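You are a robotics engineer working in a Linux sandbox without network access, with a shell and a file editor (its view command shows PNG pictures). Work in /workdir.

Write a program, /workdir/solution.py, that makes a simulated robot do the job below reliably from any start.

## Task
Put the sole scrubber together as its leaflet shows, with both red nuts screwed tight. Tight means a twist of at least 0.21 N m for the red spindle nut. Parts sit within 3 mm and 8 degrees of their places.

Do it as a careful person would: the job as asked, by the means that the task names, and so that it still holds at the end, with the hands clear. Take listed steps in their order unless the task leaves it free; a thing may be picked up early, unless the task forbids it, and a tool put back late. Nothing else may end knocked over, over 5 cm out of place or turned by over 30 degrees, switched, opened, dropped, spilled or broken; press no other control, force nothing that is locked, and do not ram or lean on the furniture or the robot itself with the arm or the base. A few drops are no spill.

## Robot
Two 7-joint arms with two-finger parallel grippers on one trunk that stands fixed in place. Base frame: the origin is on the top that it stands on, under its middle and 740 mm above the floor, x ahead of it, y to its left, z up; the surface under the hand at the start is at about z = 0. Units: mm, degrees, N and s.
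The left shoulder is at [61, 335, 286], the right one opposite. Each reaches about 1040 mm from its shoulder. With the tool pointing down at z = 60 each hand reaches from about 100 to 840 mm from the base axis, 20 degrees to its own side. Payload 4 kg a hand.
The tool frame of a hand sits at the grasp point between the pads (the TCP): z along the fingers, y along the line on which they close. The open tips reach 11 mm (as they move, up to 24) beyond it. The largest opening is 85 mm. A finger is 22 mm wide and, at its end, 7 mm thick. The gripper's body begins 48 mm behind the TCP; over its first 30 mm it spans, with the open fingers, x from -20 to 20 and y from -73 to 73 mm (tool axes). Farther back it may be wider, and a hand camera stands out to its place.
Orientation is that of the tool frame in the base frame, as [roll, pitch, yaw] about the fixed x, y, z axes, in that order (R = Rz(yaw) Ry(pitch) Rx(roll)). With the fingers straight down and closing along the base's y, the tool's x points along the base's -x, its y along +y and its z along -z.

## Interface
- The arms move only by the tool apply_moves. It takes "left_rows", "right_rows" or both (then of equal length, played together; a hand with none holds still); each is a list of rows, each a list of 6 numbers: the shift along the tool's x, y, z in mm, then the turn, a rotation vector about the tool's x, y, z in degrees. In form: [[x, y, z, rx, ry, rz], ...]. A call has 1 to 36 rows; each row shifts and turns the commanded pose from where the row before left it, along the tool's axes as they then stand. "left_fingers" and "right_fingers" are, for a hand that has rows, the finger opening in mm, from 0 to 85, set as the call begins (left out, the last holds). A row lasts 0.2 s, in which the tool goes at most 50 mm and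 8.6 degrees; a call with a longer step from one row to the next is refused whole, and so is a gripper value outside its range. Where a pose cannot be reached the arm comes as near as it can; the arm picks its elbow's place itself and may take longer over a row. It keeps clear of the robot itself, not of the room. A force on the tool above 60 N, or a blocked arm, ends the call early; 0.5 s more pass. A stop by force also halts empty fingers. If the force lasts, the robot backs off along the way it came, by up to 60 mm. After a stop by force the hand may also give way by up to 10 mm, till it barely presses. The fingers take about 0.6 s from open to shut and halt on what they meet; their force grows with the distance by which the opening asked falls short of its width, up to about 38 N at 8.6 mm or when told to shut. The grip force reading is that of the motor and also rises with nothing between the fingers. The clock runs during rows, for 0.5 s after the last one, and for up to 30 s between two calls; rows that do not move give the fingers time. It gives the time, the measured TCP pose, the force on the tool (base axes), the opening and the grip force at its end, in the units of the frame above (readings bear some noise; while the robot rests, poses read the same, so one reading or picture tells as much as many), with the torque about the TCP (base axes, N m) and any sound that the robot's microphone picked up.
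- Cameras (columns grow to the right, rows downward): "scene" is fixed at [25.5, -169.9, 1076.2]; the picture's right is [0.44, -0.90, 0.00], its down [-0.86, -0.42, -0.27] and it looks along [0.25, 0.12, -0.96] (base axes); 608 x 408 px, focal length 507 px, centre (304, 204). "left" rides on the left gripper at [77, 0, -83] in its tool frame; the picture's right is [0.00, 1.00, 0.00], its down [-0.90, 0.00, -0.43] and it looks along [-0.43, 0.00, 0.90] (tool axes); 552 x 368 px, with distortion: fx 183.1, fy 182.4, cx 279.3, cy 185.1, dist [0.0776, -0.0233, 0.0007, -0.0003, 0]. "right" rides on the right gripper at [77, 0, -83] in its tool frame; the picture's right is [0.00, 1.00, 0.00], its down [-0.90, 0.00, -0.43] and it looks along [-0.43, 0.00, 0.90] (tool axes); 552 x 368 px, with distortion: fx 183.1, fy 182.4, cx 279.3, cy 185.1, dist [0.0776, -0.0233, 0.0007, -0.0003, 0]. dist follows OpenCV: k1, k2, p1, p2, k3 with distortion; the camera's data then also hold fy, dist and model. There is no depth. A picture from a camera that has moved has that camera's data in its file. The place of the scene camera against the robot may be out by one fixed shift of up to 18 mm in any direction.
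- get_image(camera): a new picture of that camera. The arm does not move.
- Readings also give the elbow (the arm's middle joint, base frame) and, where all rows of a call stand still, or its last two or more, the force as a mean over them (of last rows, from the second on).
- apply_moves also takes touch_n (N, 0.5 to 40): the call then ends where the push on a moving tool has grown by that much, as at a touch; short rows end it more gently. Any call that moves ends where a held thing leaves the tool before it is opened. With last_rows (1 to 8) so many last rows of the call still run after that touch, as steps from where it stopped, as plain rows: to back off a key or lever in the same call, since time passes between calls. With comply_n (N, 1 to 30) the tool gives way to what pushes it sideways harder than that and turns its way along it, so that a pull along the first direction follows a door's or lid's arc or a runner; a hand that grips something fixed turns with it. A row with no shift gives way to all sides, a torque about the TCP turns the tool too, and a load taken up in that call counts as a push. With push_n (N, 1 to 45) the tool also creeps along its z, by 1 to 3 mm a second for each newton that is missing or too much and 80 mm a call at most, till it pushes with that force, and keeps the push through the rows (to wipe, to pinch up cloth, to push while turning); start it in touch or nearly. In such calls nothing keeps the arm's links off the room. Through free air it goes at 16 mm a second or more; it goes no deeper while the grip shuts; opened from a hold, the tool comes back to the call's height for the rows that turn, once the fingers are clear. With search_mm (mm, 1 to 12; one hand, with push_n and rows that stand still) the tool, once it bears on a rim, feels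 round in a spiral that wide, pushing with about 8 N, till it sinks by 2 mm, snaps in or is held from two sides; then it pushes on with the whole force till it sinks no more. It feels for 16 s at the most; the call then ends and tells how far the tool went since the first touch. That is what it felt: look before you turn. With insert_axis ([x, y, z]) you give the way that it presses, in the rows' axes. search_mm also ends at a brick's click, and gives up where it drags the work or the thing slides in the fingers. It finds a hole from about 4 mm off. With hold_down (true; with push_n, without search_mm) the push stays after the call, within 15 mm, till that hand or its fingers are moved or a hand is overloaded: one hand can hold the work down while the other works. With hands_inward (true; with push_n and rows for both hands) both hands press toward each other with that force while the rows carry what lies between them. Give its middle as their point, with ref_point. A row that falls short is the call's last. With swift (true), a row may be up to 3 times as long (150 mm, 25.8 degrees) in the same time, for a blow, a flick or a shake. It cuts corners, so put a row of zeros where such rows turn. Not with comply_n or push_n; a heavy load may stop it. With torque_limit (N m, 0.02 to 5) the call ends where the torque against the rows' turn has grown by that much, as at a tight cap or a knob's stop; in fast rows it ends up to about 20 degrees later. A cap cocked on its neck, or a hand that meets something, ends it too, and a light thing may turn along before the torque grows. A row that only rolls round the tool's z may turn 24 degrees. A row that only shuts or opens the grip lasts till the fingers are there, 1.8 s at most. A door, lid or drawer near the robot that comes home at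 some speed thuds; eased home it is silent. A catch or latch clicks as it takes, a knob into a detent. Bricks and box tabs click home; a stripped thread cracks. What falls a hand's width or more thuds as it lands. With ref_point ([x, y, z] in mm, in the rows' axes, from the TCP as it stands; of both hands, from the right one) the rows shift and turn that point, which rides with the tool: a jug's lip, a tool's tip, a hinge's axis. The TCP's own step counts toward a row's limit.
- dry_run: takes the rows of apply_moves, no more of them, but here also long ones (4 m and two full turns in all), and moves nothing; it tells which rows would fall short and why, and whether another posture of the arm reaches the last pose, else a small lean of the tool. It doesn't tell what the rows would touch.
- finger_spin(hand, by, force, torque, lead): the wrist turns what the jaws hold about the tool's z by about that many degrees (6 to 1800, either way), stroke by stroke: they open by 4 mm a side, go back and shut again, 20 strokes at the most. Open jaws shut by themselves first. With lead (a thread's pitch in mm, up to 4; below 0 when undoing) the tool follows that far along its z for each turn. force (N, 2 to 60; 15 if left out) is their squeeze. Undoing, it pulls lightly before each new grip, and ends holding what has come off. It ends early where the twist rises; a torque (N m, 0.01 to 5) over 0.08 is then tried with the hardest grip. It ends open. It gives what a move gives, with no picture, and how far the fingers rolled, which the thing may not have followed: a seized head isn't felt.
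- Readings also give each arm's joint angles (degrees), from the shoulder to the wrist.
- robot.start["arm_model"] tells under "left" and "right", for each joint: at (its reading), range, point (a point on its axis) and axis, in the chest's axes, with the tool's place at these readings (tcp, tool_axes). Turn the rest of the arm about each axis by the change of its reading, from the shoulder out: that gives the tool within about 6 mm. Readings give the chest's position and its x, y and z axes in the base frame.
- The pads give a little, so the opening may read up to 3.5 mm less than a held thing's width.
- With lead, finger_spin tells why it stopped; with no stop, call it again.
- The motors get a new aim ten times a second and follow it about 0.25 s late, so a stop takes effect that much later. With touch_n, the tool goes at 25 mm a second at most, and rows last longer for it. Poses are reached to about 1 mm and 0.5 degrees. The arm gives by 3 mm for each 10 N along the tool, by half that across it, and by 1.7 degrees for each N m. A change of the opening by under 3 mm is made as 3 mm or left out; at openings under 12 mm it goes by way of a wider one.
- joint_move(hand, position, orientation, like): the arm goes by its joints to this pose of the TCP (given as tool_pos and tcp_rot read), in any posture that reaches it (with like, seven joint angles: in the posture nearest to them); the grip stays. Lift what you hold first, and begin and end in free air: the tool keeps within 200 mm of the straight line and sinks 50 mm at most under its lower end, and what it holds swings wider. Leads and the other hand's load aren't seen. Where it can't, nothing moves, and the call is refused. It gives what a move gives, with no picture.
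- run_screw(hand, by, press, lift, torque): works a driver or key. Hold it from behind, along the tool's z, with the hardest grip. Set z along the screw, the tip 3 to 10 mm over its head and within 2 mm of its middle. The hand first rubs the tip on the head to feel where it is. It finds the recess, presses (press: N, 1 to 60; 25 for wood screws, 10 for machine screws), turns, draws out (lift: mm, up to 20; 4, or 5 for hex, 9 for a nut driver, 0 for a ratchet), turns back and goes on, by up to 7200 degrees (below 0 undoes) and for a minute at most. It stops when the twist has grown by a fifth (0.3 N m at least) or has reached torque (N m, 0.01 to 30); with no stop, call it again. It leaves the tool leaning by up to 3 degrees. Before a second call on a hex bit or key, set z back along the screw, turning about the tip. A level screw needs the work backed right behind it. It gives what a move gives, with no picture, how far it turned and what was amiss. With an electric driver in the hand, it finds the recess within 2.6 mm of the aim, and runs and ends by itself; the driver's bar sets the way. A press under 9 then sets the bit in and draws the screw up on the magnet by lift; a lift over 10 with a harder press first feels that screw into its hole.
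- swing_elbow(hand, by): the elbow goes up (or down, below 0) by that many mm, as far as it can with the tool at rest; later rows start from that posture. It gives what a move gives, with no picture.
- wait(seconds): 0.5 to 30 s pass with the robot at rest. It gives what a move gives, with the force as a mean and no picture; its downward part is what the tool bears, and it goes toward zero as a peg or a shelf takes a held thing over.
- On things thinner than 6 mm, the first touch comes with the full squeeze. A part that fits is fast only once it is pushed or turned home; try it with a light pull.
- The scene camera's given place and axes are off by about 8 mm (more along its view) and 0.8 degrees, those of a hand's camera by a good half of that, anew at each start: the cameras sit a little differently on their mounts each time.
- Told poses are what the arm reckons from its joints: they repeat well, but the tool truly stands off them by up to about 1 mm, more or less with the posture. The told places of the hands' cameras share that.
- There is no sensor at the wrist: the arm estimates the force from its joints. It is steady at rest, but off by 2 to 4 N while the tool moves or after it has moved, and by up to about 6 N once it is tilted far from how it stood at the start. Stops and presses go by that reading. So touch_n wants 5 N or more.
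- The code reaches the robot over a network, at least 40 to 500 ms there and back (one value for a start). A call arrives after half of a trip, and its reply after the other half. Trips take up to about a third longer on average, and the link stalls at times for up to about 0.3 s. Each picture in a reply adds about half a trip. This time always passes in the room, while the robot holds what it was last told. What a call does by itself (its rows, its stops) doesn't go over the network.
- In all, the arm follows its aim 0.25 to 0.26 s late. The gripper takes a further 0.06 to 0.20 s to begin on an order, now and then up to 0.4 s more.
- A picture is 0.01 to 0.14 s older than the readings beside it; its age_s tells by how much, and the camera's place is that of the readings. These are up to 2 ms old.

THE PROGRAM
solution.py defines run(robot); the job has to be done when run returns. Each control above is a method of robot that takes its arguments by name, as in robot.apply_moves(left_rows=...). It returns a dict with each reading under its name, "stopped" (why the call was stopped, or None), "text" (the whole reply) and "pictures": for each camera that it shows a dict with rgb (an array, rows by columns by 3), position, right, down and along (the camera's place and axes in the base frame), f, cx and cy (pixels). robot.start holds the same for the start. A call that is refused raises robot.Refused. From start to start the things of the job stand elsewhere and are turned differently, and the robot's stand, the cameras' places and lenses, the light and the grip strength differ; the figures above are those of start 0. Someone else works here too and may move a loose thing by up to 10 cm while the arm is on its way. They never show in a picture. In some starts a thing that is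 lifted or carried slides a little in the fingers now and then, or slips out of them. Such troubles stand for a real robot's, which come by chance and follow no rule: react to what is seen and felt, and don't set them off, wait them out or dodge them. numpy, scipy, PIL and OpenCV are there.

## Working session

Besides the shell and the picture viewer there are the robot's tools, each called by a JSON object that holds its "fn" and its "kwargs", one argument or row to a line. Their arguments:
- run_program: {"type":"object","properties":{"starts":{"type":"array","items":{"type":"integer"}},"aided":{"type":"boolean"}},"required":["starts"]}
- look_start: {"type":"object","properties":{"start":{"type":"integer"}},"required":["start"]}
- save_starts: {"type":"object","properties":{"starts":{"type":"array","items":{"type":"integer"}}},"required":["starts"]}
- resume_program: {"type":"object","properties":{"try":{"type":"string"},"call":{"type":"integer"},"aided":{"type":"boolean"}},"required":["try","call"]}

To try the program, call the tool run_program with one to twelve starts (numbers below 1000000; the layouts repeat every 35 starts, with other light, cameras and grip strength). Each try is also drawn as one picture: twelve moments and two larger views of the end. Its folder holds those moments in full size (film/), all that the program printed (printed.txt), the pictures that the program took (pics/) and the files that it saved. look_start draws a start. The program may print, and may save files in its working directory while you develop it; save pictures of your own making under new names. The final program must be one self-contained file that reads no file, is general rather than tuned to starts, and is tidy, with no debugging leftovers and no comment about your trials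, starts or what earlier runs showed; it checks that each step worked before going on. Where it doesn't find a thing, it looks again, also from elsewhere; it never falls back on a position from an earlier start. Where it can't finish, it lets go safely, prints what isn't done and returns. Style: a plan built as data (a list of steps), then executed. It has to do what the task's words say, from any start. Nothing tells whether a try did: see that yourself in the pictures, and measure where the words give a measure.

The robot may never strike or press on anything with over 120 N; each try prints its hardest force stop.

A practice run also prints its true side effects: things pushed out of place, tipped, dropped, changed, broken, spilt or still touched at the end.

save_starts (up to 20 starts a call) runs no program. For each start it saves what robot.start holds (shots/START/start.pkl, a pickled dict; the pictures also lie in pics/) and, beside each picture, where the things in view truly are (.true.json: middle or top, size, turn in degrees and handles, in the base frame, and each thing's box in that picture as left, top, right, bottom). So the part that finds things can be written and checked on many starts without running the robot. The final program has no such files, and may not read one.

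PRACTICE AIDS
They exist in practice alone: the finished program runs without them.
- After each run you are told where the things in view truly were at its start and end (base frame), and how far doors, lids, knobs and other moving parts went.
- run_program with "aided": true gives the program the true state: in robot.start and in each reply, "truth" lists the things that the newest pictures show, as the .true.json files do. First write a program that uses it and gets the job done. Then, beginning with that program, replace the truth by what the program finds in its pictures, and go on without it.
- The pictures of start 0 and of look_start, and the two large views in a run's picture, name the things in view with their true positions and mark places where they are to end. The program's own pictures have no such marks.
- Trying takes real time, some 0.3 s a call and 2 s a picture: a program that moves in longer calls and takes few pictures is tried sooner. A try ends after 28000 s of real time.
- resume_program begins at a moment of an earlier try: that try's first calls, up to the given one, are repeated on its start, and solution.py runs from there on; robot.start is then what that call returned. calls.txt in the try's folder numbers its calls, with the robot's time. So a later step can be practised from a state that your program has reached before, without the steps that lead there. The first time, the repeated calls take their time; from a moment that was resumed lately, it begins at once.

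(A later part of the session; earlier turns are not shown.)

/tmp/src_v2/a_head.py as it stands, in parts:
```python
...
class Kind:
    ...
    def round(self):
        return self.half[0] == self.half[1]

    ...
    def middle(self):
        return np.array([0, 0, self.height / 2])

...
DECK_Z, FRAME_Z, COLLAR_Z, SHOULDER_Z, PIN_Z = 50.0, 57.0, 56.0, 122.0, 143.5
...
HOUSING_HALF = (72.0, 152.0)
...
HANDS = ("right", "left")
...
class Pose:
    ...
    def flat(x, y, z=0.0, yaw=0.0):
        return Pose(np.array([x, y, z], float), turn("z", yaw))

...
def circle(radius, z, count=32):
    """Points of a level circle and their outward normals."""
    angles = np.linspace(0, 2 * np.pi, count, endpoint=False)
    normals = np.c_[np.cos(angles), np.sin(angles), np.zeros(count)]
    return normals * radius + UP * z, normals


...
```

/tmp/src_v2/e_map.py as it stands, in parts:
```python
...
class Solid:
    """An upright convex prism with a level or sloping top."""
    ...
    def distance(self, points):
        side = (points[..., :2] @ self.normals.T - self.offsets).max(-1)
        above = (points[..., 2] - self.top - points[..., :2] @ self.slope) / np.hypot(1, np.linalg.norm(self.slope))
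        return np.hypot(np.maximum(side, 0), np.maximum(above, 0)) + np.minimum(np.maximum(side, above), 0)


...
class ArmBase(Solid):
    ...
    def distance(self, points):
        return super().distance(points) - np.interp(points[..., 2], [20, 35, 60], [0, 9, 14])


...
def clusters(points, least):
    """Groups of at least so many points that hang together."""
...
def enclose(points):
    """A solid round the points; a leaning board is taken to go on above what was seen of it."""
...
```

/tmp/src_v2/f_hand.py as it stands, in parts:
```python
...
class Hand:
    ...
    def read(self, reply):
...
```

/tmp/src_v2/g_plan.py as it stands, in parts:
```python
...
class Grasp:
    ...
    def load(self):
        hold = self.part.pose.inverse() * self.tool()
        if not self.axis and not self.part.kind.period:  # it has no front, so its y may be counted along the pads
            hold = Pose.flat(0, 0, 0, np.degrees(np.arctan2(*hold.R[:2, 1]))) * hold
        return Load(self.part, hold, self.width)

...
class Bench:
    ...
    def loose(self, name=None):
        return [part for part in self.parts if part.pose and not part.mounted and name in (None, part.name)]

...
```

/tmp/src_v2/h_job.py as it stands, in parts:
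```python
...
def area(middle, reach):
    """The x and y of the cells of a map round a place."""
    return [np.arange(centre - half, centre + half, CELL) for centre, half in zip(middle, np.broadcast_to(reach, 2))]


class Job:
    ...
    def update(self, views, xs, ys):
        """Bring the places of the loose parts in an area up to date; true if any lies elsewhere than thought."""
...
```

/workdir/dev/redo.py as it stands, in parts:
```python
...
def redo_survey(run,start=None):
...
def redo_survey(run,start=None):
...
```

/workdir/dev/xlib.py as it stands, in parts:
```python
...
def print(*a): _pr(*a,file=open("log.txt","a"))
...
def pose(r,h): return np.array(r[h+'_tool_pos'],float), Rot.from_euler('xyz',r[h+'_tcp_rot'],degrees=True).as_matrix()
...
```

```bash
cd /workdir; cat src/f_hand.py; cat dev/ds.py dev/redo.py; ls /tmp/pts | tr '\n' ' '; ls shots | tr '\n' ' '
```

```text
# ---------------------------------------------------------------- driving a hand

CARRY = 70.0  # the longest leg of a swing with a load, which keeps it slow


class Setback(Exception):
    """Something did not go as planned; the step can be tried anew."""


class Slip(Setback):
    """A part has left the fingers."""


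@dataclass
class Load:
    part: "Part"
    hold: Pose  # the tool's pose in the part's frame
    width: float


class Hand:
    """One arm with its gripper and camera, as the program drives it."""

    def __init__(self, robot, name):
        self.robot, self.name = robot, name
        self.arm = Arm(robot.start, name)
        self.bound_for = None  # the posture of its last swing
        self.read(robot.start)
        self.aim = self.tool  # the commanded pose, from which rows go on
        self.trail = []  # the poses by which the hand gets back from its work into free air
        self.load = None
        self.parked = False
        self.eye = Eye(robot.start["pictures"][name], self.tool)

    def read(self, reply):
        rotation = Rotation.from_euler("xyz", reply[f"{self.name}_tcp_rot"], degrees=True)
        self.tool = Pose(np.array(reply[f"{self.name}_tool_pos"], float), rotation.as_matrix())
        self.joints = np.array(reply[f"{self.name}_joint angles"], float)
        self.width = reply[f"{self.name}_width"]
        self.stopped = reply["stopped"] or ""
        if "blocked" in self.stopped and self.bound_for is not None:
            self.arm.shunned.append(self.bound_for)

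    @property
    def foot(self):
        """The height of its load's foot."""
        return (self.tool * self.load.hold.inverse()).p[2]

    def holds(self, width):
        return max(width - 4, 2) < self.width < width + 6.5

    def check_load(self, since):
        """Make sure that the fingers still have what they had at that place."""
        if self.load and not self.holds(self.load.width):
            part = self.load.part
            part.lose(since)
            self.let_go()
            raise Slip(f"the {part.name} has slipped out of the fingers")

    def look(self):
        return View(self.eye, self.robot.get_image(camera=self.name)["pictures"][self.name]["rgb"], self.tool)

    def swing(self, joints, back=True):
        """Go to a posture by the joints; where something stops the arm, it goes back by a leg."""
        self.bound_for = joints
        for leg in self.arm.legs(self.joints, joints, CARRY if self.load else np.inf):
            start, goal = self.joints, self.arm.links(leg)[2]
            angles = Rotation.from_matrix(goal.R).as_euler("xyz", degrees=True)
            try:
                self.read(self.robot.joint_move(hand=self.name, position=goal.p.tolist(), orientation=angles.tolist(),
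                                                like=leg.tolist()))
            except self.robot.Refused as refusal:
                self.arm.shunned += [(start + leg) / 2, joints]
                raise Setback(f"a move was refused: {refusal}") from refusal
            stopped, arrived = self.stopped, not self.stopped and np.linalg.norm(self.tool.p - goal.p) < 4
            self.aim, self.parked = goal if arrived else self.tool, False
            self.check_load(self.arm.links(start)[2].p)
            if not arrived:
                if back:
                    self.swing(start, back=False)
                raise Setback(f"the arm did not arrive: {stopped}")

    def can_follow(self, tools):
        rows = [start.step_to(goal).tolist() for start, goal in zip([self.aim] + tools, tools)]
        return "fall short" not in self.robot.dry_run(**{f"{self.name}_rows": rows})["text"]

    def slide(self, goal, step=30.0, roll=6.0, opening=None, **options):
        """Go straight to a pose; true if the tool got there with no stop."""
        start = self.aim
        way, twist = goal.p - start.p, start.step_to(goal)[3:]
        count = int(np.clip(np.ceil(max(np.linalg.norm(way) / step, np.linalg.norm(twist) / roll)), 1, 36))
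        axes = [start.nudged([0, 0, 0, *twist * k / count]).R for k in range(count)]
        options[f"{self.name}_rows"] = [[*(R.T @ way / count).tolist(), *(twist / count).tolist()] for R in axes]
        if opening is not None:
            options[f"{self.name}_fingers"] = float(opening)
        self.read(self.robot.apply_moves(**options))
        arrived = not self.stopped and np.linalg.norm(self.tool.p - goal.p) < 5
        if arrived:
            self.aim = goal
        elif "row's line" in self.stopped:
            share = np.clip((self.tool.p - start.p) @ way / max(way @ way, 1e-9), 0, 1)
            self.aim = start.nudged([*start.R.T @ way * share, *twist * share])
        else:
            self.aim = self.tool
        self.check_load(start.p)
        return arrived

    def move(self, goal, **options):
        """Like slide, but it has to get there; a miss with no stop is made good once."""
        if not self.slide(goal, **options) and (self.stopped or not self.slide(goal, **options)):
            raise Setback(f"the tool did not arrive: {self.stopped or 'it fell short'}")

    def rise(self):
        """Go back up the trail."""
        while self.trail:
            goal = self.trail.pop()
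            if goal.p[2] > self.aim.p[2] + 1:
                self.move(goal, touch_n=20)

    def grip(self, opening):
        self.slide(self.aim, opening=opening)

    def let_go(self):
        width, self.load = self.load.width, None
        self.grip(min(width + RELEASE, 85))

    def unload(self):
        """Set the load down on whatever is under it."""
        above = self.aim
        self.slide(above.shifted(UP * -above.p[2]), step=8, touch_n=6)
        self.let_go()
        self.slide(above, touch_n=12)

    def stroke(self, start, angle, roll, twist):
        """Take hold of the nut at this pose, turn it on and let go; true if this twist stopped the turn."""
        width = KINDS["nut"].width
        self.aim = self.aim.shifted(UP * (self.tool.p - self.aim.p))  # the arm follows the thread down by itself
        self.move(start, roll=15)
        self.grip(0)
        held = self.holds(width)
        if held:
            self.slide(start.nudged([0, 0, THREAD_PITCH * angle / 360, 0, 0, angle]), roll=roll, torque_limit=twist)
        borne = "torque grew" in self.stopped
        self.grip(width + SPARE)
        if not held:
            raise Slip("the fingers did not close well on the nut")
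        return borne


import pickle,glob,time,sys,os
for f in sorted(glob.glob('/workdir/src/[a-h]_*.py')): exec(compile(open(f).read(),f,'exec'))
np.set_printoptions(precision=2,suppress=True,linewidth=200)
def dbg(*a): print(*a)
def toolpose(r,h): return Pose(np.array(r[h+'_tool_pos'],float),Rotation.from_euler('xyz',r[h+'_tcp_rot'],degrees=True).as_matrix())
def records(d):
    f=open(d+'/rec.pkl','rb')
    while True:
        try: n,kw,r=pickle.load(f)
        except EOFError: return
        if isinstance(r,dict):
            for P in r['pictures'].values(): P['rgb']=cv2.imdecode(P['rgb'],1)
        yield n,kw,r
def load(s,cal=True):
    d=sorted(glob.glob(f'/workdir/runs/01[23]_start{s}'))[-1]; views=[]; T={}
    for n,kw,r in records(d):
        if n=='start': st=r; eyes={h:Eye(r['pictures'][h],toolpose(r,h)) for h in HANDS}
        if not isinstance(r,dict): continue
        if 'left_tool_pos' in r: last=r
        if n=='get_image':
            h=kw['camera']; v=View(eyes[h],r['pictures'][h]['rgb'],toolpose(last,h)); v.hand=h; v.tag='sur' if sum(x.hand==h for x in views)<8 else 'cal'; views.append(v)
        for t in r.get('truth',[]): T[(t['name'],tuple(t['centre']))]=t
    for h in eyes: eyes[h].balance([v for v in views if v.hand==h and v.tag=='sur'])
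    H=None
    if cal:
        fn=f'/workdir/dev/cal{s}.pkl'
        if not os.path.exists(fn):
            H0=spot_housing(views[:8]); out={}
            for h in HANDS:
                H,e=calibrate([v for v in views if v.hand==h and v.tag=='cal'],H0); out[h]=(H.p,H.R,eyes[h].mount.p,eyes[h].mount.R)
            pickle.dump(out,open(fn,'wb'))
        out=pickle.load(open(fn,'rb'))
        for h in HANDS: eyes[h].mount=Pose(*out[h][2:]); H=Pose(*out[h][:2])
    return st,eyes,views,list(T.values()),H

def kindof(n):
    for k,v in {'black brush':'black ring','blue brush':'blue ring','white brush':'white ring','flange':'flange','nut':'nut','guard':'guard','sole brush':'brush'}.items():
        if k in n: return v

def truepose(t):
    k=kindof(t['name']); return Pose.flat(*t['centre'][:2],t['foot_top_z'][0],t['yaw']+(0 if KINDS[k].round else 90))

class _Up(pickle.Unpickler):
    def persistent_load(s,i): return None if i=='REC' else globals()[i[4:]]
def loadjob(run,n=None):
    fs=sorted(int(f[:-4]) for f in os.listdir(f'/workdir/runs/{run}/jobs')); n=fs[1] if n is None else max(f for f in fs if f<=n)
    return _Up(open(f'/workdir/runs/{run}/jobs/{n}.pkl','rb')).load()[0]
def shots(run,job=None):
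    """All pictures of a run as Views with .n .hand .width .grip .truth"""
    job=job or loadjob(run); eyes={h.name:h.eye for h in job.hands}; out=[]
    for i,(n,kw,r) in enumerate(records('/workdir/runs/'+run)):
        if not isinstance(r,dict): continue
        if 'left_tool_pos' in r: last=r
        if n=='get_image':
            h=kw['camera']; v=View(eyes[h],r['pictures'][h]['rgb'],toolpose(last,h)); v.n=i; v.hand=h; v.width=last[h+'_width']; v.grip=last[h+'_grasp_force']
            v.truth=[t for t in r.get('truth',[]) if kindof(t['name'])]; out.append(v)
    return job,out
def loadviews(fn):
    out=[]
    for e,d in pickle.load(open(fn,'rb')):
        eye=Eye.__new__(Eye); eye.__dict__=e; eye.mount=Pose(**e['mount']) if isinstance(e['mount'],dict) else e['mount']
        v=View(eye,d['rgb'],Pose(**d['tool'])); v.__dict__.update({k:x for k,x in d.items() if k not in('tool',)}); out.append(v)
    return out
# rebuild views of a final-build run from its pics/ (start data from any recorded run of the same start, or nominal)
import json
def views_from_pics(run,start=None,limit=None):
    d=f'/workdir/runs/{run}/pics'; V=[]; eyes={}; told={}
    for f in sorted(glob.glob(d+'/*.json')):
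        n,cam=os.path.basename(f)[:-5].split('_')[:2]
        if cam not in HANDS or 'true' in f: continue
        j=json.load(open(f)); j['rgb']=cv2.imread(f[:-5]+'.png')[...,::-1].copy()
        C=Pose(np.array(j['position'],float),np.c_[j['right'],j['down'],j['along']])
        if cam not in eyes:
            if start: tool=toolpose(start,cam)
            else:
                r,dn=np.array([0,1.,0]),np.array([-0.9026,0,-0.4305]); tool=C*Pose(np.array([77,0,-83.]),np.c_[r,dn,np.cross(r,dn)]).inverse()
            eyes[cam]=Eye(j,tool); told[cam]=eyes[cam].mount
            if int(n)==0: continue
        v=View(eyes[cam],j['rgb'],C*told[cam].inverse()); v.hand=cam; v.n=int(n); V.append(v)
        if limit and len(V)>=limit: break
    return eyes,V
def redo_survey(run,start=None):
    eyes,V=views_from_pics(run,start,40)
    wide={h:[v for v in V[:16] if v.hand==h] for h in HANDS}
    for h in HANDS: eyes[h].balance(wide[h])
    H=spot_housing(V[:16]); views=V[:16]; i=16
    for h in HANDS[::-1]:
        close=[]
        while V[i].hand==h and len(close)<6 and np.hypot(*(V[i].tool.p-H.p)[:2])<130 and 195<V[i].tool.p[2]<265: close.append(V[i]); i+=1
        H,e=calibrate(close,H); views+=close
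        if SIDE[h]*H.p[1]>100:
            k=0
            while V[i].hand==h and V[i].tool.p[2]>265 and k<5 and abs(V[i].tool.p[1])>250: views.append(V[i]); i+=1; k+=1
    return H,views
def redo_survey(run,start=None):
    eyes,V=views_from_pics(run,start,36); new=int(run[:3])>=47
    by={h:[v for v in V if v.hand==h] for h in HANDS}
    for h in HANDS: eyes[h].balance(by[h][:8])
    H=spot_housing(by['right'][:8]+by['left'][:8]); views=by['right'][:8]+by['left'][:8]
    for h in HANDS[::-1]:
        rest=by[h][8:]; close=[]
        while rest and len(close)<6 and np.hypot(*(rest[0].tool.p-H.p)[:2])<135 and 195<rest[0].tool.p[2]<265: close.append(rest.pop(0))
        H,e=calibrate(close,H); views+=close
        if new and SIDE[h]*H.p[1]>100: views+=[v for v in rest[:5] if v.tool.p[2]>265 and abs(v.tool.p[1])>250]
    return H,views
040_start117.pkl 040_start118.pkl 040_start119.pkl 040_start120.pkl 040_start121.pkl 040_start122.pkl 040_start123.pkl 040_start124.pkl 040_start140.pkl 040_start141.pkl 043_start142.pkl 043_start143.pkl 043_start80.pkl 043_start81.pkl 043_start82.pkl 043_start83.pkl 043_start84.pkl 043_start85.pkl 043_start86.pkl 043_start87.pkl 043_start88.pkl 043_start89.pkl 046_start20.pkl 046_start21.pkl 046_start22.pkl 046_start23.pkl 046_start24.pkl 046_start25.pkl 046_start26.pkl 046_start27.pkl 046_start28.pkl 046_start29.pkl 046_start30.pkl 046_start31.pkl 047_start148.pkl 047_start158.pkl 047_start31.pkl 047_start66.pkl 048_start32.pkl 048_start33.pkl 048_start34.pkl 048_start350.pkl 048_start351.pkl 048_start352.pkl 048_start353.pkl 048_start354.pkl 048_start355.pkl 048_start356.pkl 048_start357.pkl 048_start381.pkl 049_start34.pkl 049_start69.pkl 0 1 10 11 12 13 14 15 16 17 18 19 2 3 4 5 6 7 8 9 
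```

```bash
cd /workdir; cat > /tmp/leaf.py <<'E'
import json,glob
for s in range(20):
    T={}
    for f in glob.glob(f'/workdir/shots/{s}/pics/*.true.json'):
        j=json.load(open(f))
        L=j if isinstance(j,list) else j.get('things',j)
        for t in L:
            if 'leaflet' in t['name']: T[t['name']]={k:v for k,v in t.items() if k not in('name','box')}
    for n,t in T.items(): print(s,n,t)
E
python /tmp/leaf.py | cut -c1-260
```

```text
0 scrubber leaflet {'centre': [630.0, -35.0, 133.0], 'size': [420.0, 193.0, 265.0], 'yaw': -90.0, 'tilt': 0, 'foot_top_z': [0.0, 265.0]}
1 scrubber leaflet {'centre': [627.0, -25.0, 133.0], 'size': [420.0, 193.0, 265.0], 'yaw': -89.0, 'tilt': 0, 'foot_top_z': [0.0, 265.0]}
2 scrubber leaflet {'centre': [570.0, 28.0, 133.0], 'size': [420.0, 193.0, 265.0], 'yaw': -91.0, 'tilt': 0, 'foot_top_z': [0.0, 265.0]}
3 scrubber leaflet {'centre': [623.0, -36.0, 133.0], 'size': [420.0, 193.0, 265.0], 'yaw': -90.0, 'tilt': 0, 'foot_top_z': [0.0, 265.0]}
4 scrubber leaflet {'centre': [631.0, -2.0, 133.0], 'size': [420.0, 193.0, 265.0], 'yaw': -90.0, 'tilt': 0, 'foot_top_z': [0.0, 265.0]}
8 scrubber leaflet {'centre': [582.0, -170.0, 133.0], 'size': [420.0, 193.0, 265.0], 'yaw': -90.0, 'tilt': 0, 'foot_top_z': [0.0, 265.0]}
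10 scrubber leaflet {'centre': [627.0, 3.0, 133.0], 'size': [420.0, 193.0, 265.0], 'yaw': -93.0, 'tilt': 0, 'foot_top_z': [0.0, 265.0]}
14 scrubber leaflet {'centre': [634.0, 1.0, 133.0], 'size': [420.0, 193.0, 265.0], 'yaw': -90.0, 'tilt': 0, 'foot_top_z': [0.0, 265.0]}
15 scrubber leaflet {'centre': [632.0, -20.0, 133.0], 'size': [420.0, 193.0, 265.0], 'yaw': -90.0, 'tilt': 0, 'foot_top_z': [0.0, 265.0]}
16 scrubber leaflet {'centre': [623.0, 8.0, 133.0], 'size': [420.0, 193.0, 265.0], 'yaw': -93.0, 'tilt': 0, 'foot_top_z': [0.0, 265.0]}
17 scrubber leaflet {'centre': [582.0, -70.0, 133.0], 'size': [420.0, 193.0, 265.0], 'yaw': -90.0, 'tilt': 0, 'foot_top_z': [0.0, 265.0]}
18 scrubber leaflet {'centre': [582.0, -70.0, 133.0], 'size': [420.0, 193.0, 265.0], 'yaw': -90.0, 'tilt': 0, 'foot_top_z': [0.0, 265.0]}
19 scrubber leaflet {'centre': [619.0, -150.0, 133.0], 'size': [420.0, 193.0, 265.0], 'yaw': -90.0, 'tilt': 0, 'foot_top_z': [0.0, 265.0]}
```

```bash
cd /workdir; cat > /tmp/bd.py <<'E'
exec(open('/workdir/dev/ds.py').read())
def groups(fn):
    p,yaw,P=pickle.load(open(fn,'rb'))
    H=Pose.flat(p[0],p[1],0,yaw)
    box=Solid.box(H,HOUSING_HALF,PIN_Z)
    P=P[(box.distance(P)>22)&(P[:,0]>470)]
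    return H,P,clusters(P[P[:,2]>15],120)
E
cat > /tmp/b1.py <<'E'
exec(open('/tmp/bd.py').read())
for fn in sorted(glob.glob('/tmp/pts/*.pkl')):
    H,P,G=groups(fn); s=int(fn.split('start')[1][:-4])
    out=[]
    for g in G:
        S=enclose(g)
        if np.any(S.slope):
            k=np.linalg.norm(S.slope); d=S.slope/k; e=np.array([-d[1],d[0]])
            out.append(f"n{len(g):5d} zmax{np.percentile(g[:,2],98):4.0f} k{k:.2f} dir{np.degrees(np.arctan2(d[1],d[0])):5.1f} foot{-(S.top-5)/k:5.0f} w{np.ptp(S.corners@e):4.0f}")
        elif len(g)>300: out.append(f"[flat n{len(g)} top{S.top:.0f} at{S.middle[:2].round()}]")
    print(f"{s%35:2d}",os.path.basename(fn)[:-4],' | '.join(out))
E
python /tmp/b1.py | sort -n
```

```text
 0 040_start140 n 2119 zmax 156 k1.63 dir -0.0 foot  529 w 486 | n  417 zmax 126 k1.26 dir -3.9 foot  493 w 205
 0 048_start350 n 2361 zmax 156 k1.63 dir -0.9 foot  531 w 486 | n  423 zmax 114 k1.32 dir -2.4 foot  507 w 202
 1 040_start141 n 2381 zmax 174 k1.59 dir  1.4 foot  523 w 435 | n  569 zmax  96 k1.20 dir -1.8 foot  508 w 259
 1 048_start351 n 2205 zmax 174 k1.63 dir  0.4 foot  526 w 438 | n  478 zmax  90 k1.16 dir -5.7 foot  476 w 257
 2 043_start142 n 2841 zmax 192 k1.56 dir -1.0 foot  466 w 430 | n  635 zmax 114 k1.33 dir  0.6 foot  477 w 210
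 2 048_start352 n 2224 zmax 192 k1.66 dir -0.7 foot  470 w 434 | n  595 zmax 115 k1.39 dir  1.6 foot  490 w 202
 3 043_start143 n 2120 zmax 162 k1.58 dir -0.2 foot  521 w 430 | n  425 zmax 126 k1.67 dir -0.1 foot  529 w 202
 3 048_start353 n 2880 zmax 162 k1.67 dir  0.4 foot  523 w 438 | n  449 zmax 102 k1.26 dir -0.3 foot  519 w 202
 4 048_start354 n  414 zmax 120 k1.27 dir -0.1 foot  521 w 202 | n 1940 zmax 168 k1.62 dir  0.5 foot  530 w 442
 5 048_start355 n 2444 zmax 156 k1.60 dir -0.3 foot  530 w 770
 6 048_start356 n 2357 zmax 168 k1.54 dir  0.6 foot  535 w 743
 7 048_start357 n 3353 zmax 180 k1.57 dir -0.9 foot  520 w 785
 8 047_start148 n 2209 zmax 174 k1.59 dir  0.3 foot  476 w 498 | n  745 zmax 162 k1.58 dir  0.7 foot  481 w 217 | n  429 zmax  90 k1.29 dir -4.0 foot  435 w 153
10 043_start80 n 2581 zmax 180 k1.59 dir -2.3 foot  525 w 485 | n  464 zmax 126 k1.12 dir -3.9 foot  488 w 205
11 043_start81 n 2130 zmax 174 k1.55 dir  0.6 foot  518 w 442 | n  431 zmax 108 k1.23 dir -2.0 foot  504 w 202
12 040_start117 [flat n535 top92 at[560. 384.]] | n 1960 zmax 162 k1.60 dir -1.8 foot  522 w 437
12 043_start82 n 2415 zmax 168 k1.62 dir -0.9 foot  520 w 435 | [flat n576 top92 at[562. 370.]]
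13 040_start118 n 2114 zmax 174 k1.58 dir -1.1 foot  523 w 434 | n  451 zmax 114 k1.19 dir -1.5 foot  506 w 206
13 043_start83 n 1986 zmax 174 k1.58 dir -0.7 foot  523 w 430 | n  427 zmax 108 k1.27 dir -4.1 foot  487 w 209
14 040_start119 n  425 zmax 114 k1.48 dir -1.6 foot  518 w 202 | n 2161 zmax 168 k1.62 dir  0.0 foot  535 w 442
14 043_start84 n 2136 zmax 168 k1.61 dir  0.1 foot  533 w 434 | n  191 zmax  72 k1.02 dir -5.9 foot  451 w  95 | n  458 zmax 114 k1.43 dir  0.6 foot  532 w 202
15 040_start120 n 1978 zmax 162 k1.65 dir  0.3 foot  530 w 430 | [flat n501 top92 at[562. 405.]]
15 043_start85 n 2335 zmax 162 k1.60 dir  0.1 foot  529 w 434 | n  481 zmax 126 k1.68 dir -2.0 foot  521 w 198
16 040_start121 n 2054 zmax 168 k1.64 dir -3.1 foot  519 w 432 | n  410 zmax 101 k1.32 dir -0.6 foot  517 w 206
16 043_start86 n 2120 zmax 168 k1.66 dir -2.7 foot  521 w 523 | [flat n444 top92 at[556. 469.]]
17 040_start122 n 2513 zmax 180 k1.63 dir -0.3 foot  484 w 442 | n  975 zmax 114 k1.48 dir -0.8 foot  471 w 391
17 043_start87 n 2382 zmax 186 k1.56 dir -0.8 foot  479 w 450 | n  603 zmax 120 k1.65 dir -0.4 foot  479 w 210 | n  387 zmax  90 k1.40 dir -2.2 foot  451 w 143
18 040_start123 n 2065 zmax 180 k1.60 dir -0.2 foot  482 w 446 | n  399 zmax 108 k1.40 dir -2.2 foot  450 w 143 | n  587 zmax 114 k1.40 dir  2.6 foot  491 w 224
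18 043_start88 n 2185 zmax 180 k1.55 dir  0.6 foot  477 w 442 | n  558 zmax 114 k1.53 dir -1.7 foot  468 w 210 | n  423 zmax 150 k1.63 dir -0.9 foot  470 w 143
18 047_start158 n 2418 zmax 186 k1.64 dir -0.4 foot  481 w 442 | n  892 zmax 108 k1.67 dir -0.3 foot  480 w 406
19 040_start124 n 2158 zmax 168 k1.63 dir -0.7 foot  519 w 434 | n  688 zmax 146 k1.61 dir  0.5 foot  532 w 198
19 043_start89 n 2269 zmax 174 k1.70 dir -0.1 foot  518 w 430 | n  688 zmax 132 k1.56 dir -1.4 foot  518 w 199
20 046_start20 n 2269 zmax 174 k1.64 dir -0.0 foot  533 w 498 | n  407 zmax  96 k1.41 dir -2.6 foot  509 w 229
21 046_start21 n 2071 zmax 174 k1.63 dir -0.2 foot  481 w 486 | n  207 zmax  90 k1.38 dir -0.2 foot  473 w  90 | n  562 zmax  96 k1.43 dir  1.5 foot  488 w 210
22 046_start22 n 2148 zmax 162 k1.61 dir  0.6 foot  531 w 455 | n  470 zmax 126 k1.60 dir  2.3 foot  546 w 202
23 046_start23 n  687 zmax 150 k1.62 dir -0.7 foot  527 w 202 | n 1917 zmax 168 k1.54 dir  1.9 foot  513 w 435
24 046_start24 n 2191 zmax 156 k1.53 dir -1.9 foot  530 w 516 | n  393 zmax  96 k1.14 dir  1.1 foot  524 w 202
25 046_start25 n 2386 zmax 174 k1.61 dir -1.0 foot  521 w 491 | n  736 zmax 152 k1.69 dir  0.2 foot  532 w 198
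26 046_start26 n 2578 zmax 156 k1.58 dir -0.3 foot  528 w 774
27 046_start27 n 2139 zmax 162 k1.58 dir  2.1 foot  517 w 497 | n  507 zmax 114 k1.56 dir  1.9 foot  541 w 211 | n  308 zmax  72 k1.29 dir -2.6 foot  495 w 143
28 046_start28 n 1974 zmax 156 k1.64 dir -1.0 foot  528 w 438 | n  402 zmax 126 k1.60 dir  1.2 foot  539 w 198
29 046_start29 n  399 zmax 108 k1.34 dir -3.0 foot  499 w 206 | n 2135 zmax 162 k1.67 dir -2.0 foot  522 w 431
30 046_start30 n 2311 zmax 186 k1.55 dir -0.6 foot  479 w 438 | n  634 zmax 104 k1.32 dir  0.2 foot  473 w 206
31 046_start31 n 1999 zmax 168 k1.59 dir  0.7 foot  511 w 510 | [flat n420 top98 at[561. 125.]] | n  400 zmax 132 k1.51 dir  2.1 foot  547 w 142
31 047_start31 n 2382 zmax 180 k1.65 dir -0.6 foot  523 w 438 | n 1364 zmax 168 k1.51 dir  0.8 foot  532 w 431
31 047_start66 n 2292 zmax 180 k1.64 dir -0.4 foot  520 w 438 | n 1307 zmax 150 k1.59 dir  0.3 foot  530 w 434
31 048_start381 n 1308 zmax 156 k1.42 dir -0.5 foot  522 w 430 | n 2393 zmax 180 k1.59 dir -0.1 foot  514 w 434
32 048_start32 n 2091 zmax 168 k1.59 dir -0.0 foot  528 w 434 | n  426 zmax 108 k1.31 dir -3.5 foot  495 w 197
33 048_start33 n 3310 zmax 174 k1.50 dir -0.4 foot  473 w 938
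34 048_start34 n 2278 zmax 165 k1.58 dir -0.2 foot  478 w 434 | n  564 zmax  90 k1.25 dir -0.0 foot  472 w 206
34 049_start34 n 2333 zmax 162 k1.65 dir -0.1 foot  481 w 434 | n  584 zmax  92 k1.20 dir -1.1 foot  461 w 215
34 049_start69 n 2115 zmax 162 k1.57 dir -0.4 foot  477 w 430 | n  582 zmax 102 k1.29 dir  0.2 foot  475 w 206
```

```bash
cd /workdir; cat > /tmp/b2.py <<'E'
exec(open('/tmp/bd.py').read())
import itertools
names=['048_start34','049_start34','040_start117','043_start86','046_start31','046_start24','043_start84','040_start123']
W,Hh=900,330
rows=[]
for n in names:
    H,P,G=groups(f'/tmp/pts/{n}.pkl')
    img=np.full((Hh,1500,3),255,np.uint8)
    # top view: y horizontal, x vertical, colour z
    for p in P:
        c=cv2.applyColorMap(np.uint8([[min(255,p[2]*1.3)]]),cv2.COLORMAP_JET)[0,0]
        cv2.circle(img,(int(450-(p[1]-H.p[1])*0.65),int(300-(p[0]-470)*0.75)),1,tuple(map(int,c)),-1)
    g=[g for g in G if len(g)<1000]
    for k,gg in enumerate(g[:2]):
        for p in gg:
            j=np.random.uniform(-1.5,1.5,2)
            cv2.circle(img,(int(930+k*280+(p[0]-470+j[0])*0.9),int(320-(p[2]+j[1])*1.3)),1,(0,0,0),-1)
    cv2.putText(img,n,(5,15),0,0.5,(0,0,0))
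    rows.append(img)
cv2.imwrite('/workdir/viz/b2a.png',np.vstack(rows[:4])); cv2.imwrite('/workdir/viz/b2b.png',np.vstack(rows[4:]))
E
python /tmp/b2.py
```

```text
(no output)
```

View /workdir/viz/b2a.png

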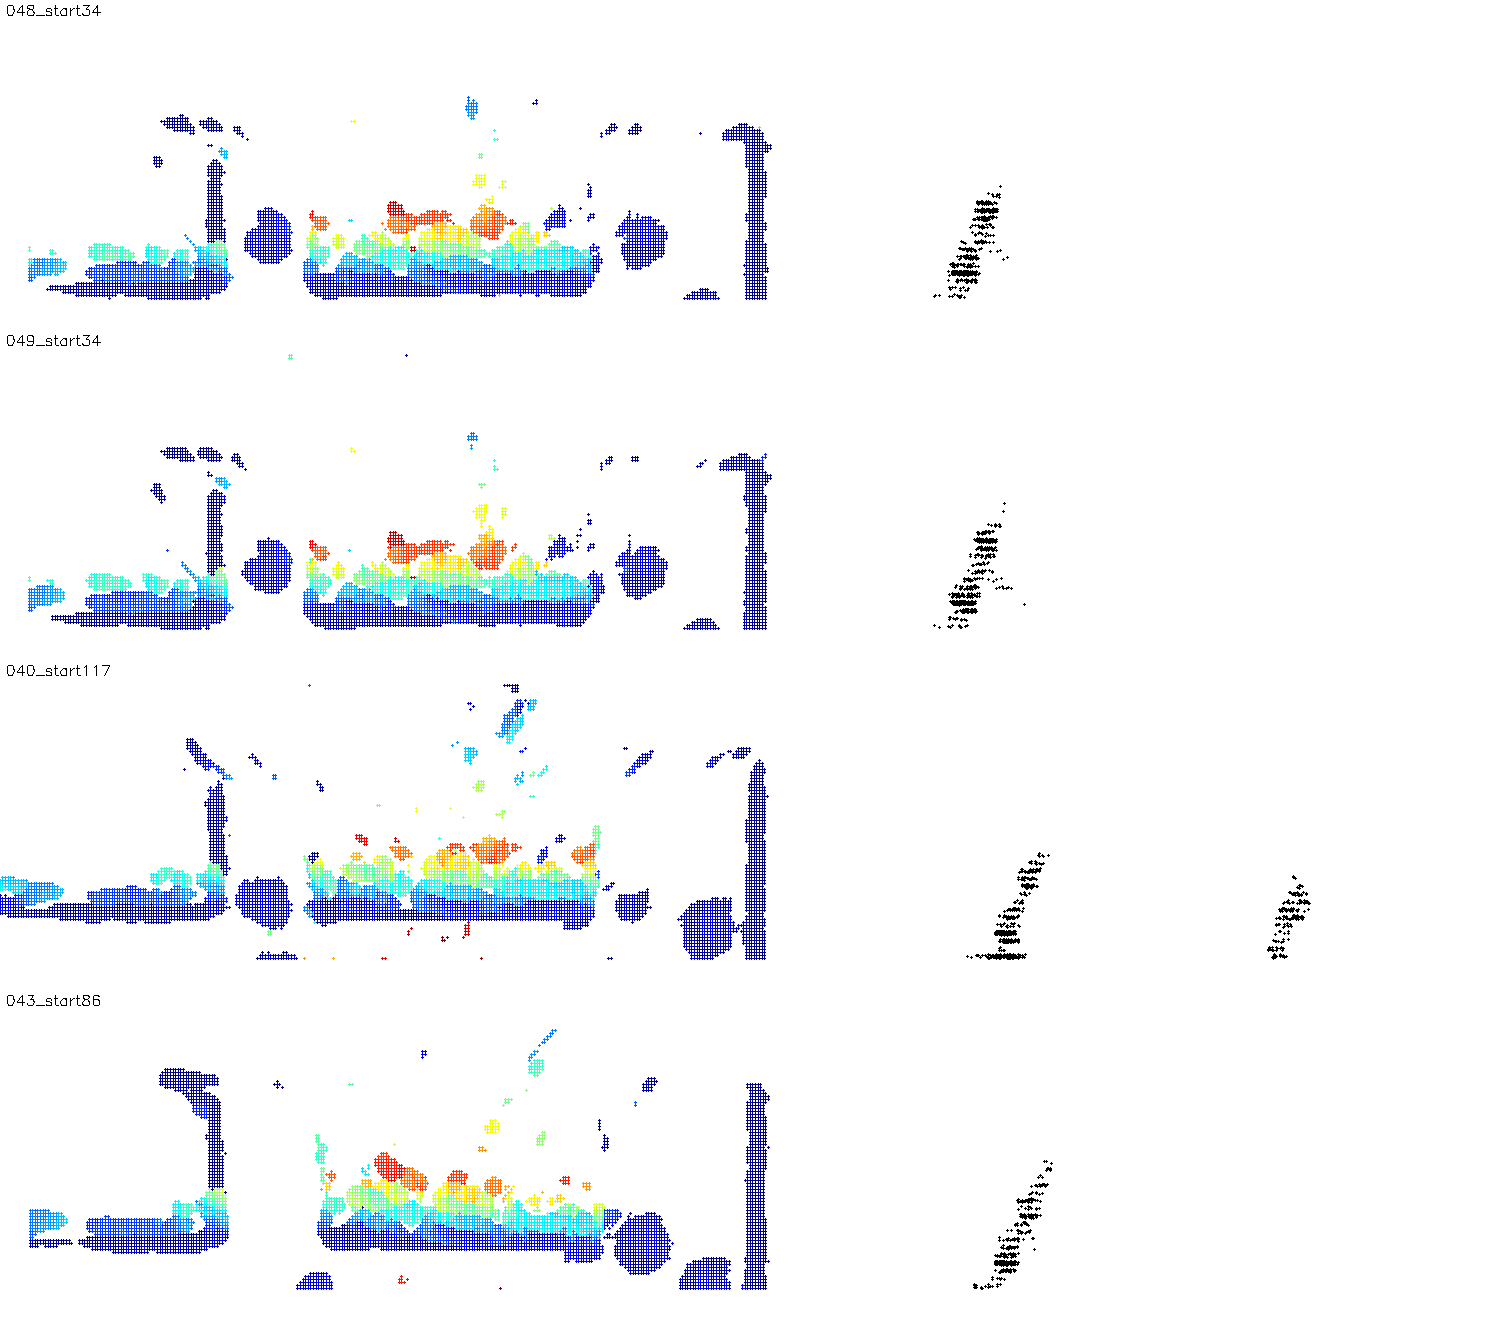

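```bash
cd /workdir; cat >> /tmp/bd.py <<'E'
def lean_of(points):
    rise = np.c_[np.ones(len(points)), points[:, 2]]
    board = np.ones(len(points), bool)
    for band in (40, 25, 18, 18, 18):
        line = np.linalg.lstsq(rise[board], points[board, :2], rcond=None)[0]
        scatter = points[:, :2] - rise @ line
        inward = np.linalg.eigh(scatter[board].T @ scatter[board])[1][:, 0]
        board = np.abs(scatter @ inward) < band
    foot, run = line @ inward
    return inward * np.sign(run), foot * np.sign(run), abs(run), board
E
cat > /tmp/b3.py <<'E'
exec(open('/tmp/bd.py').read())
for fn in sorted(glob.glob('/tmp/pts/*.pkl')):
    H,P,G=groups(fn); s=int(fn.split('start')[1][:-4])
    out=[]
    for g in sorted(G,key=lambda g:g[:,1].mean()):
        d,foot,run,b=lean_of(g); e=np.array([-d[1],d[0]]); ym=g[b,1].mean()
        x=lambda z:(foot+run*z-d[1]*ym)/d[0]
        out.append(f"n{len(g):5d} in{b.mean():.2f} k{1/run:.2f} dir{np.degrees(np.arctan2(d[1],d[0])):5.1f} x0 {x(0):4.0f} x200 {x(200):4.0f} w{np.ptp(g[b,:2]@e):4.0f}")
    print(f"{s%35:2d}",os.path.basename(fn)[:-4].replace('start',''),' | '.join(out))
E
python /tmp/b3.py | sort -n
```

```text
 0 040_140 n 2119 in0.93 k1.69 dir -0.4 x0  530 x200  649 w 500 | n  417 in1.00 k1.73 dir -0.9 x0  533 x200  649 w 216 | n  215 in1.00 k1.79 dir -1.4 x0  534 x200  646 w 105
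 0 048_350 n 2361 in0.89 k1.68 dir -0.9 x0  530 x200  649 w 505 | n  423 in0.99 k1.72 dir  0.2 x0  534 x200  650 w 212 | n  190 in0.99 k1.93 dir  0.3 x0  535 x200  639 w  96
 1 040_141 n  178 in0.74 k1.29 dir-143.6 x0  838 x200  645 w 143 | n 2381 in0.86 k1.70 dir  0.4 x0  528 x200  646 w 452 | n  569 in0.94 k1.45 dir -2.8 x0  526 x200  664 w 284 | n  216 in1.00 k1.98 dir -0.1 x0  534 x200  636 w 104
 1 048_351 n  126 in0.87 k0.03 dir-28.0 x0 -193 x200 8653 w  63 | n 2205 in0.90 k1.70 dir  0.3 x0  528 x200  646 w 464 | n  478 in0.97 k1.41 dir -3.5 x0  527 x200  669 w 266 | n  166 in1.00 k1.99 dir  0.3 x0  537 x200  637 w  96
 2 043_142 n 2841 in0.71 k1.68 dir -0.8 x0  471 x200  590 w 441 | n  635 in0.99 k1.74 dir -0.1 x0  484 x200  599 w 220
 2 048_352 n 2224 in0.92 k1.71 dir -0.7 x0  472 x200  588 w 445 | n  595 in0.99 k1.73 dir -0.6 x0  484 x200  600 w 232
 3 043_143 n  121 in0.88 k0.93 dir-160.0 x0  826 x200  596 w  95 | n 2120 in0.87 k1.74 dir  0.5 x0  524 x200  639 w 452 | n  425 in1.00 k1.74 dir -0.5 x0  533 x200  647 w 212 | n  210 in1.00 k1.96 dir -1.3 x0  535 x200  637 w 104
 3 048_353 n 2880 in0.71 k1.71 dir  0.3 x0  524 x200  641 w 448 | n  449 in0.99 k1.66 dir -0.4 x0  532 x200  653 w 220 | n  206 in1.00 k2.07 dir -0.0 x0  535 x200  632 w 100
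 4 048_354 n 1940 in0.96 k1.68 dir  0.1 x0  532 x200  651 w 456 | n  414 in0.98 k1.78 dir  0.2 x0  535 x200  647 w 212 | n  207 in1.00 k1.83 dir -0.6 x0  532 x200  641 w 104
 5 048_355 n 2444 in0.89 k1.71 dir -0.3 x0  531 x200  648 w 780 | n  178 in1.00 k2.24 dir  1.0 x0  539 x200  628 w  96
 6 048_356 n 2357 in0.99 k1.66 dir  0.5 x0  537 x200  658 w 753 | n  153 in1.00 k1.67 dir -0.0 x0  531 x200  650 w  88
 7 048_357 n 3353 in0.91 k1.70 dir -1.1 x0  523 x200  641 w 799 | n  169 in1.00 k2.47 dir -3.2 x0  540 x200  621 w 124
 8 047_148 n 2209 in0.93 k1.71 dir  0.1 x0  483 x200  600 w 512 | n  745 in0.99 k1.77 dir -0.2 x0  484 x200  597 w 236 | n  429 in0.99 k1.81 dir -3.1 x0  485 x200  596 w 189
10 043_80 n  148 in0.86 k0.35 dir117.5 x0  698 x200 -534 w  80 | n  170 in0.76 k5.22 dir151.5 x0  636 x200  592 w 149 | n 2581 in0.86 k1.72 dir -3.0 x0  529 x200  646 w 499 | n  464 in0.99 k1.80 dir  0.2 x0  536 x200  647 w 216 | n  211 in1.00 k2.02 dir -0.4 x0  536 x200  635 w 104
11 043_81 n 2130 in0.91 k1.70 dir  1.0 x0  523 x200  641 w 464 | n  196 in0.90 k0.92 dir-148.5 x0  847 x200  592 w 149 | n  157 in0.86 k0.92 dir-50.1 x0  516 x200  856 w 127 | n  431 in1.00 k1.61 dir -0.0 x0  530 x200  654 w 212 | n  215 in1.00 k1.74 dir -1.4 x0  531 x200  646 w 105
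12 040_117 n 1960 in0.97 k1.70 dir -1.3 x0  525 x200  642 w 497 | n  535 in0.96 k1.82 dir  1.2 x0  537 x200  647 w 304 | n  198 in1.00 k1.86 dir -1.8 x0  533 x200  641 w 100
12 043_82 n 2415 in0.87 k1.73 dir -1.1 x0  524 x200  640 w 509 | n  576 in0.98 k2.03 dir  1.5 x0  540 x200  639 w 308 | n  214 in0.99 k1.74 dir -2.4 x0  534 x200  650 w 105
13 040_118 n  223 in0.88 k0.91 dir-164.9 x0  831 x200  605 w 174 | n 2114 in0.96 k1.69 dir -0.6 x0  527 x200  645 w 444 | n  451 in1.00 k1.56 dir -0.7 x0  531 x200  660 w 220
13 043_83 n  165 in0.92 k0.90 dir-177.2 x0  823 x200  599 w 106 | n 1986 in0.95 k1.69 dir -0.6 x0  526 x200  644 w 440 | n  427 in1.00 k1.67 dir -1.3 x0  533 x200  653 w 220
14 040_119 n 2161 in0.92 k1.67 dir  0.0 x0  534 x200  654 w 452 | n  425 in1.00 k1.67 dir -0.4 x0  534 x200  654 w 212 | n  188 in1.00 k2.20 dir  2.6 x0  539 x200  630 w  93
14 043_84 n  122 in1.00 k0.77 dir177.1 x0  841 x200  581 w  38 | n 2136 in0.98 k1.69 dir -0.0 x0  535 x200  653 w 444 | n  458 in1.00 k1.77 dir -0.5 x0  536 x200  650 w 212 | n  191 in1.00 k1.69 dir -0.7 x0  535 x200  653 w 104
15 040_120 n 1978 in0.94 k1.71 dir  0.4 x0  531 x200  648 w 440 | n  501 in0.88 k1.74 dir -1.1 x0  533 x200  648 w 212 | n  176 in1.00 k1.83 dir -2.5 x0  533 x200  643 w 101
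15 043_85 n 2335 in0.87 k1.67 dir -0.2 x0  532 x200  651 w 448 | n  481 in0.92 k1.80 dir -0.5 x0  536 x200  646 w 208 | n  201 in1.00 k1.72 dir -2.0 x0  533 x200  650 w 105
16 040_121 n 2054 in0.96 k1.71 dir -2.8 x0  523 x200  640 w 442 | n  410 in0.98 k1.46 dir -1.0 x0  526 x200  664 w 216
16 043_86 n 2120 in0.92 k1.74 dir -2.6 x0  525 x200  640 w 537 | n  444 in0.98 k1.55 dir -0.8 x0  530 x200  659 w 216
17 040_122 n 2513 in0.82 k1.69 dir -0.1 x0  483 x200  601 w 452 | n  975 in1.00 k1.77 dir -0.1 x0  484 x200  597 w 400
17 043_87 n  128 in0.85 k0.27 dir 85.6 x0 -337 x200 9396 w  70 | n 2382 in0.93 k1.69 dir -0.2 x0  481 x200  599 w 460 | n  603 in0.96 k1.84 dir -0.1 x0  486 x200  594 w 220 | n  387 in1.00 k1.72 dir -0.5 x0  483 x200  600 w 152
18 040_123 n  134 in0.82 k0.56 dir 73.4 x0  462 x200 1721 w  88 | n 2065 in0.97 k1.69 dir -0.4 x0  483 x200  601 w 456 | n  587 in0.91 k1.77 dir  0.6 x0  485 x200  598 w 240 | n  399 in1.00 k1.77 dir -0.5 x0  484 x200  597 w 152
18 043_88 n 2185 in0.94 k1.69 dir  0.0 x0  481 x200  599 w 452 | n  558 in1.00 k1.80 dir -0.7 x0  485 x200  596 w 224 | n  423 in1.00 k1.89 dir -1.2 x0  487 x200  593 w 153
18 047_158 n  123 in0.90 k7.53 dir 69.6 x0  568 x200  644 w  87 | n 2418 in0.92 k1.70 dir -0.1 x0  481 x200  599 w 456 | n  892 in0.99 k1.82 dir -0.0 x0  487 x200  596 w 416
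19 040_124 n 2158 in0.88 k1.71 dir -0.4 x0  521 x200  637 w 448 | n  688 in0.99 k1.75 dir -0.4 x0  534 x200  649 w 208 | n  153 in1.00 k2.30 dir -3.1 x0  539 x200  626 w 136
19 043_89 n 2269 in0.85 k1.72 dir -0.4 x0  519 x200  635 w 444 | n  141 in0.94 k0.04 dir -6.0 x0   16 x200 5249 w 138 | n  688 in0.98 k1.74 dir -0.8 x0  533 x200  648 w 208 | n  153 in1.00 k2.37 dir -4.2 x0  540 x200  624 w 132
20 046_20 n 2269 in0.89 k1.67 dir -0.3 x0  531 x200  651 w 508 | n  407 in1.00 k1.86 dir -0.2 x0  536 x200  644 w 240 | n  199 in0.97 k1.91 dir -1.1 x0  535 x200  639 w 104
21 046_21 n 2071 in0.97 k1.66 dir  0.2 x0  482 x200  602 w 548 | n  562 in1.00 k1.82 dir  0.1 x0  486 x200  596 w 220 | n  207 in1.00 k1.70 dir  0.8 x0  483 x200  600 w 100
22 046_22 n 2148 in0.92 k1.70 dir  0.1 x0  534 x200  652 w 464 | n  470 in0.99 k1.75 dir  1.1 x0  534 x200  648 w 216 | n  203 in0.99 k1.81 dir -1.1 x0  534 x200  645 w 101
23 046_23 n  162 in0.91 k0.30 dir135.2 x0  699 x200 -248 w  65 | n 1917 in0.98 k1.72 dir  2.0 x0  523 x200  639 w 454 | n  687 in0.99 k1.73 dir -1.0 x0  534 x200  650 w 212 | n  175 in1.00 k1.92 dir -1.8 x0  537 x200  641 w 132
24 046_24 n 2191 in0.90 k1.73 dir -2.0 x0  531 x200  647 w 547 | n  393 in0.96 k1.77 dir  1.3 x0  532 x200  645 w 245 | n  217 in1.00 k1.79 dir -1.4 x0  532 x200  643 w 101
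25 046_25 n 2386 in0.90 k1.69 dir -1.2 x0  520 x200  638 w 509 | n  736 in0.98 k1.76 dir -0.7 x0  534 x200  647 w 208 | n  157 in1.00 k2.51 dir -3.8 x0  540 x200  620 w 128
26 046_26 n 2578 in0.91 k1.69 dir -0.3 x0  531 x200  649 w 784 | n  174 in0.76 k0.52 dir-120.5 x0 1030 x200  272 w 108 | n  213 in1.00 k1.78 dir -0.7 x0  533 x200  646 w 104
27 046_27 n  153 in0.82 k0.36 dir162.6 x0  712 x200  137 w  73 | n 2139 in0.96 k1.66 dir  2.2 x0  522 x200  643 w 514 | n  507 in0.99 k1.79 dir  0.1 x0  535 x200  647 w 220 | n  308 in1.00 k1.84 dir -1.5 x0  535 x200  644 w 153
28 046_28 n 1974 in0.96 k1.67 dir -1.3 x0  527 x200  647 w 449 | n  402 in1.00 k1.79 dir  1.0 x0  536 x200  648 w 208 | n  152 in1.00 k2.05 dir  1.0 x0  537 x200  634 w  88
29 046_29 n  157 in0.92 k0.51 dir 49.1 x0  564 x200 1167 w  73 | n 2135 in0.93 k1.71 dir -2.1 x0  526 x200  642 w 444 | n  399 in0.98 k1.76 dir -1.5 x0  535 x200  649 w 220
30 046_30 n 2311 in0.85 k1.67 dir -0.1 x0  482 x200  602 w 520 | n  121 in0.88 k0.61 dir-167.0 x0  601 x200  265 w  58 | n  634 in1.00 k1.78 dir -0.7 x0  486 x200  599 w 220
31 046_31 n  223 in0.77 k0.86 dir168.8 x0  602 x200  366 w  99 | n 1999 in0.89 k1.67 dir -0.9 x0  518 x200  638 w 540 | n  420 in0.98 k1.64 dir  1.4 x0  529 x200  651 w 209 | n  271 in0.99 k1.42 dir -8.7 x0  518 x200  661 w 118 | n  400 in1.00 k1.72 dir -1.0 x0  538 x200  655 w 160
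31 047_31 n 2382 in0.95 k1.74 dir -0.5 x0  521 x200  636 w 448 | n 1364 in0.99 k1.72 dir  0.7 x0  534 x200  651 w 445
31 047_66 n 2292 in0.96 k1.74 dir -0.3 x0  520 x200  635 w 448 | n 1307 in0.98 k1.71 dir  0.4 x0  532 x200  649 w 444
31 048_381 n  134 in0.84 k0.31 dir 49.6 x0  488 x200 1480 w  89 | n 2393 in0.94 k1.75 dir -0.4 x0  519 x200  633 w 444 | n 1308 in0.95 k1.71 dir  0.4 x0  534 x200  651 w 440
32 048_32 n 2091 in0.97 k1.68 dir  0.3 x0  529 x200  649 w 444 | n  122 in0.84 k0.04 dir  5.5 x0  -20 x200 5687 w  86 | n  426 in1.00 k1.81 dir -0.0 x0  535 x200  645 w 212 | n  188 in1.00 k2.02 dir -1.0 x0  535 x200  634 w 104
33 048_33 n 3310 in0.93 k1.76 dir -0.2 x0  480 x200  594 w 972
34 048_34 n 2278 in0.84 k1.70 dir -0.5 x0  482 x200  600 w 444 | n  564 in0.99 k1.87 dir  0.3 x0  488 x200  595 w 224
34 049_34 n 2333 in0.83 k1.70 dir -0.3 x0  482 x200  600 w 444 | n  584 in0.97 k1.87 dir -0.3 x0  488 x200  595 w 224
34 049_69 n  156 in0.94 k22.57 dir-18.4 x0  561 x200  571 w  72 | n 2115 in0.88 k1.73 dir -0.5 x0  483 x200  599 w 440 | n  582 in1.00 k1.82 dir -0.2 x0  487 x200  596 w 220
```

```bash
cd /workdir; cat > /tmp/mkparts.py <<'E'
exec(open('/workdir/dev/ds.py').read()); exec(open('/workdir/dev/redo.py').read())
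os.makedirs('/tmp/parts',exist_ok=True)
st=pickle.load(open('/workdir/shots/0/start.pkl','rb'))
class R: start=st
k=int(sys.argv[1])
for fn in sorted(glob.glob('/tmp/pts/*.pkl'))[k::2]:
    run=os.path.basename(fn)[:-4]
    if os.path.exists(f'/tmp/parts/{run}.pkl'): continue
    t=time.time()
    try:
        H,views=redo_survey(run)
        job=Job(R); job.bench.housing={h:H for h in HANDS}
        job.update(views,*area((380,H.p[1]),(400,620)))
        pickle.dump([(p.name,p.pose.p,p.pose.R) for p in job.bench.parts if p.pose],open(f'/tmp/parts/{run}.pkl','wb'))
        print(run,len(job.bench.loose()),round(time.time()-t),flush=True)
    except Exception as e: print(run,'ERR',repr(e),flush=True)
E
(OMP_NUM_THREADS=1 python /tmp/mkparts.py 0 > /tmp/mp0.log 2>&1 &) ; (OMP_NUM_THREADS=1 python /tmp/mkparts.py 1 > /tmp/mp1.log 2>&1 &); sleep 120; cat /tmp/mp0.log /tmp/mp1.log
```

```text
040_start117 15 26
040_start119 15 25
040_start121 15 24
040_start123 15 25
040_start118 15 26
040_start120 15 25
040_start122 15 25
040_start124 15 25
```

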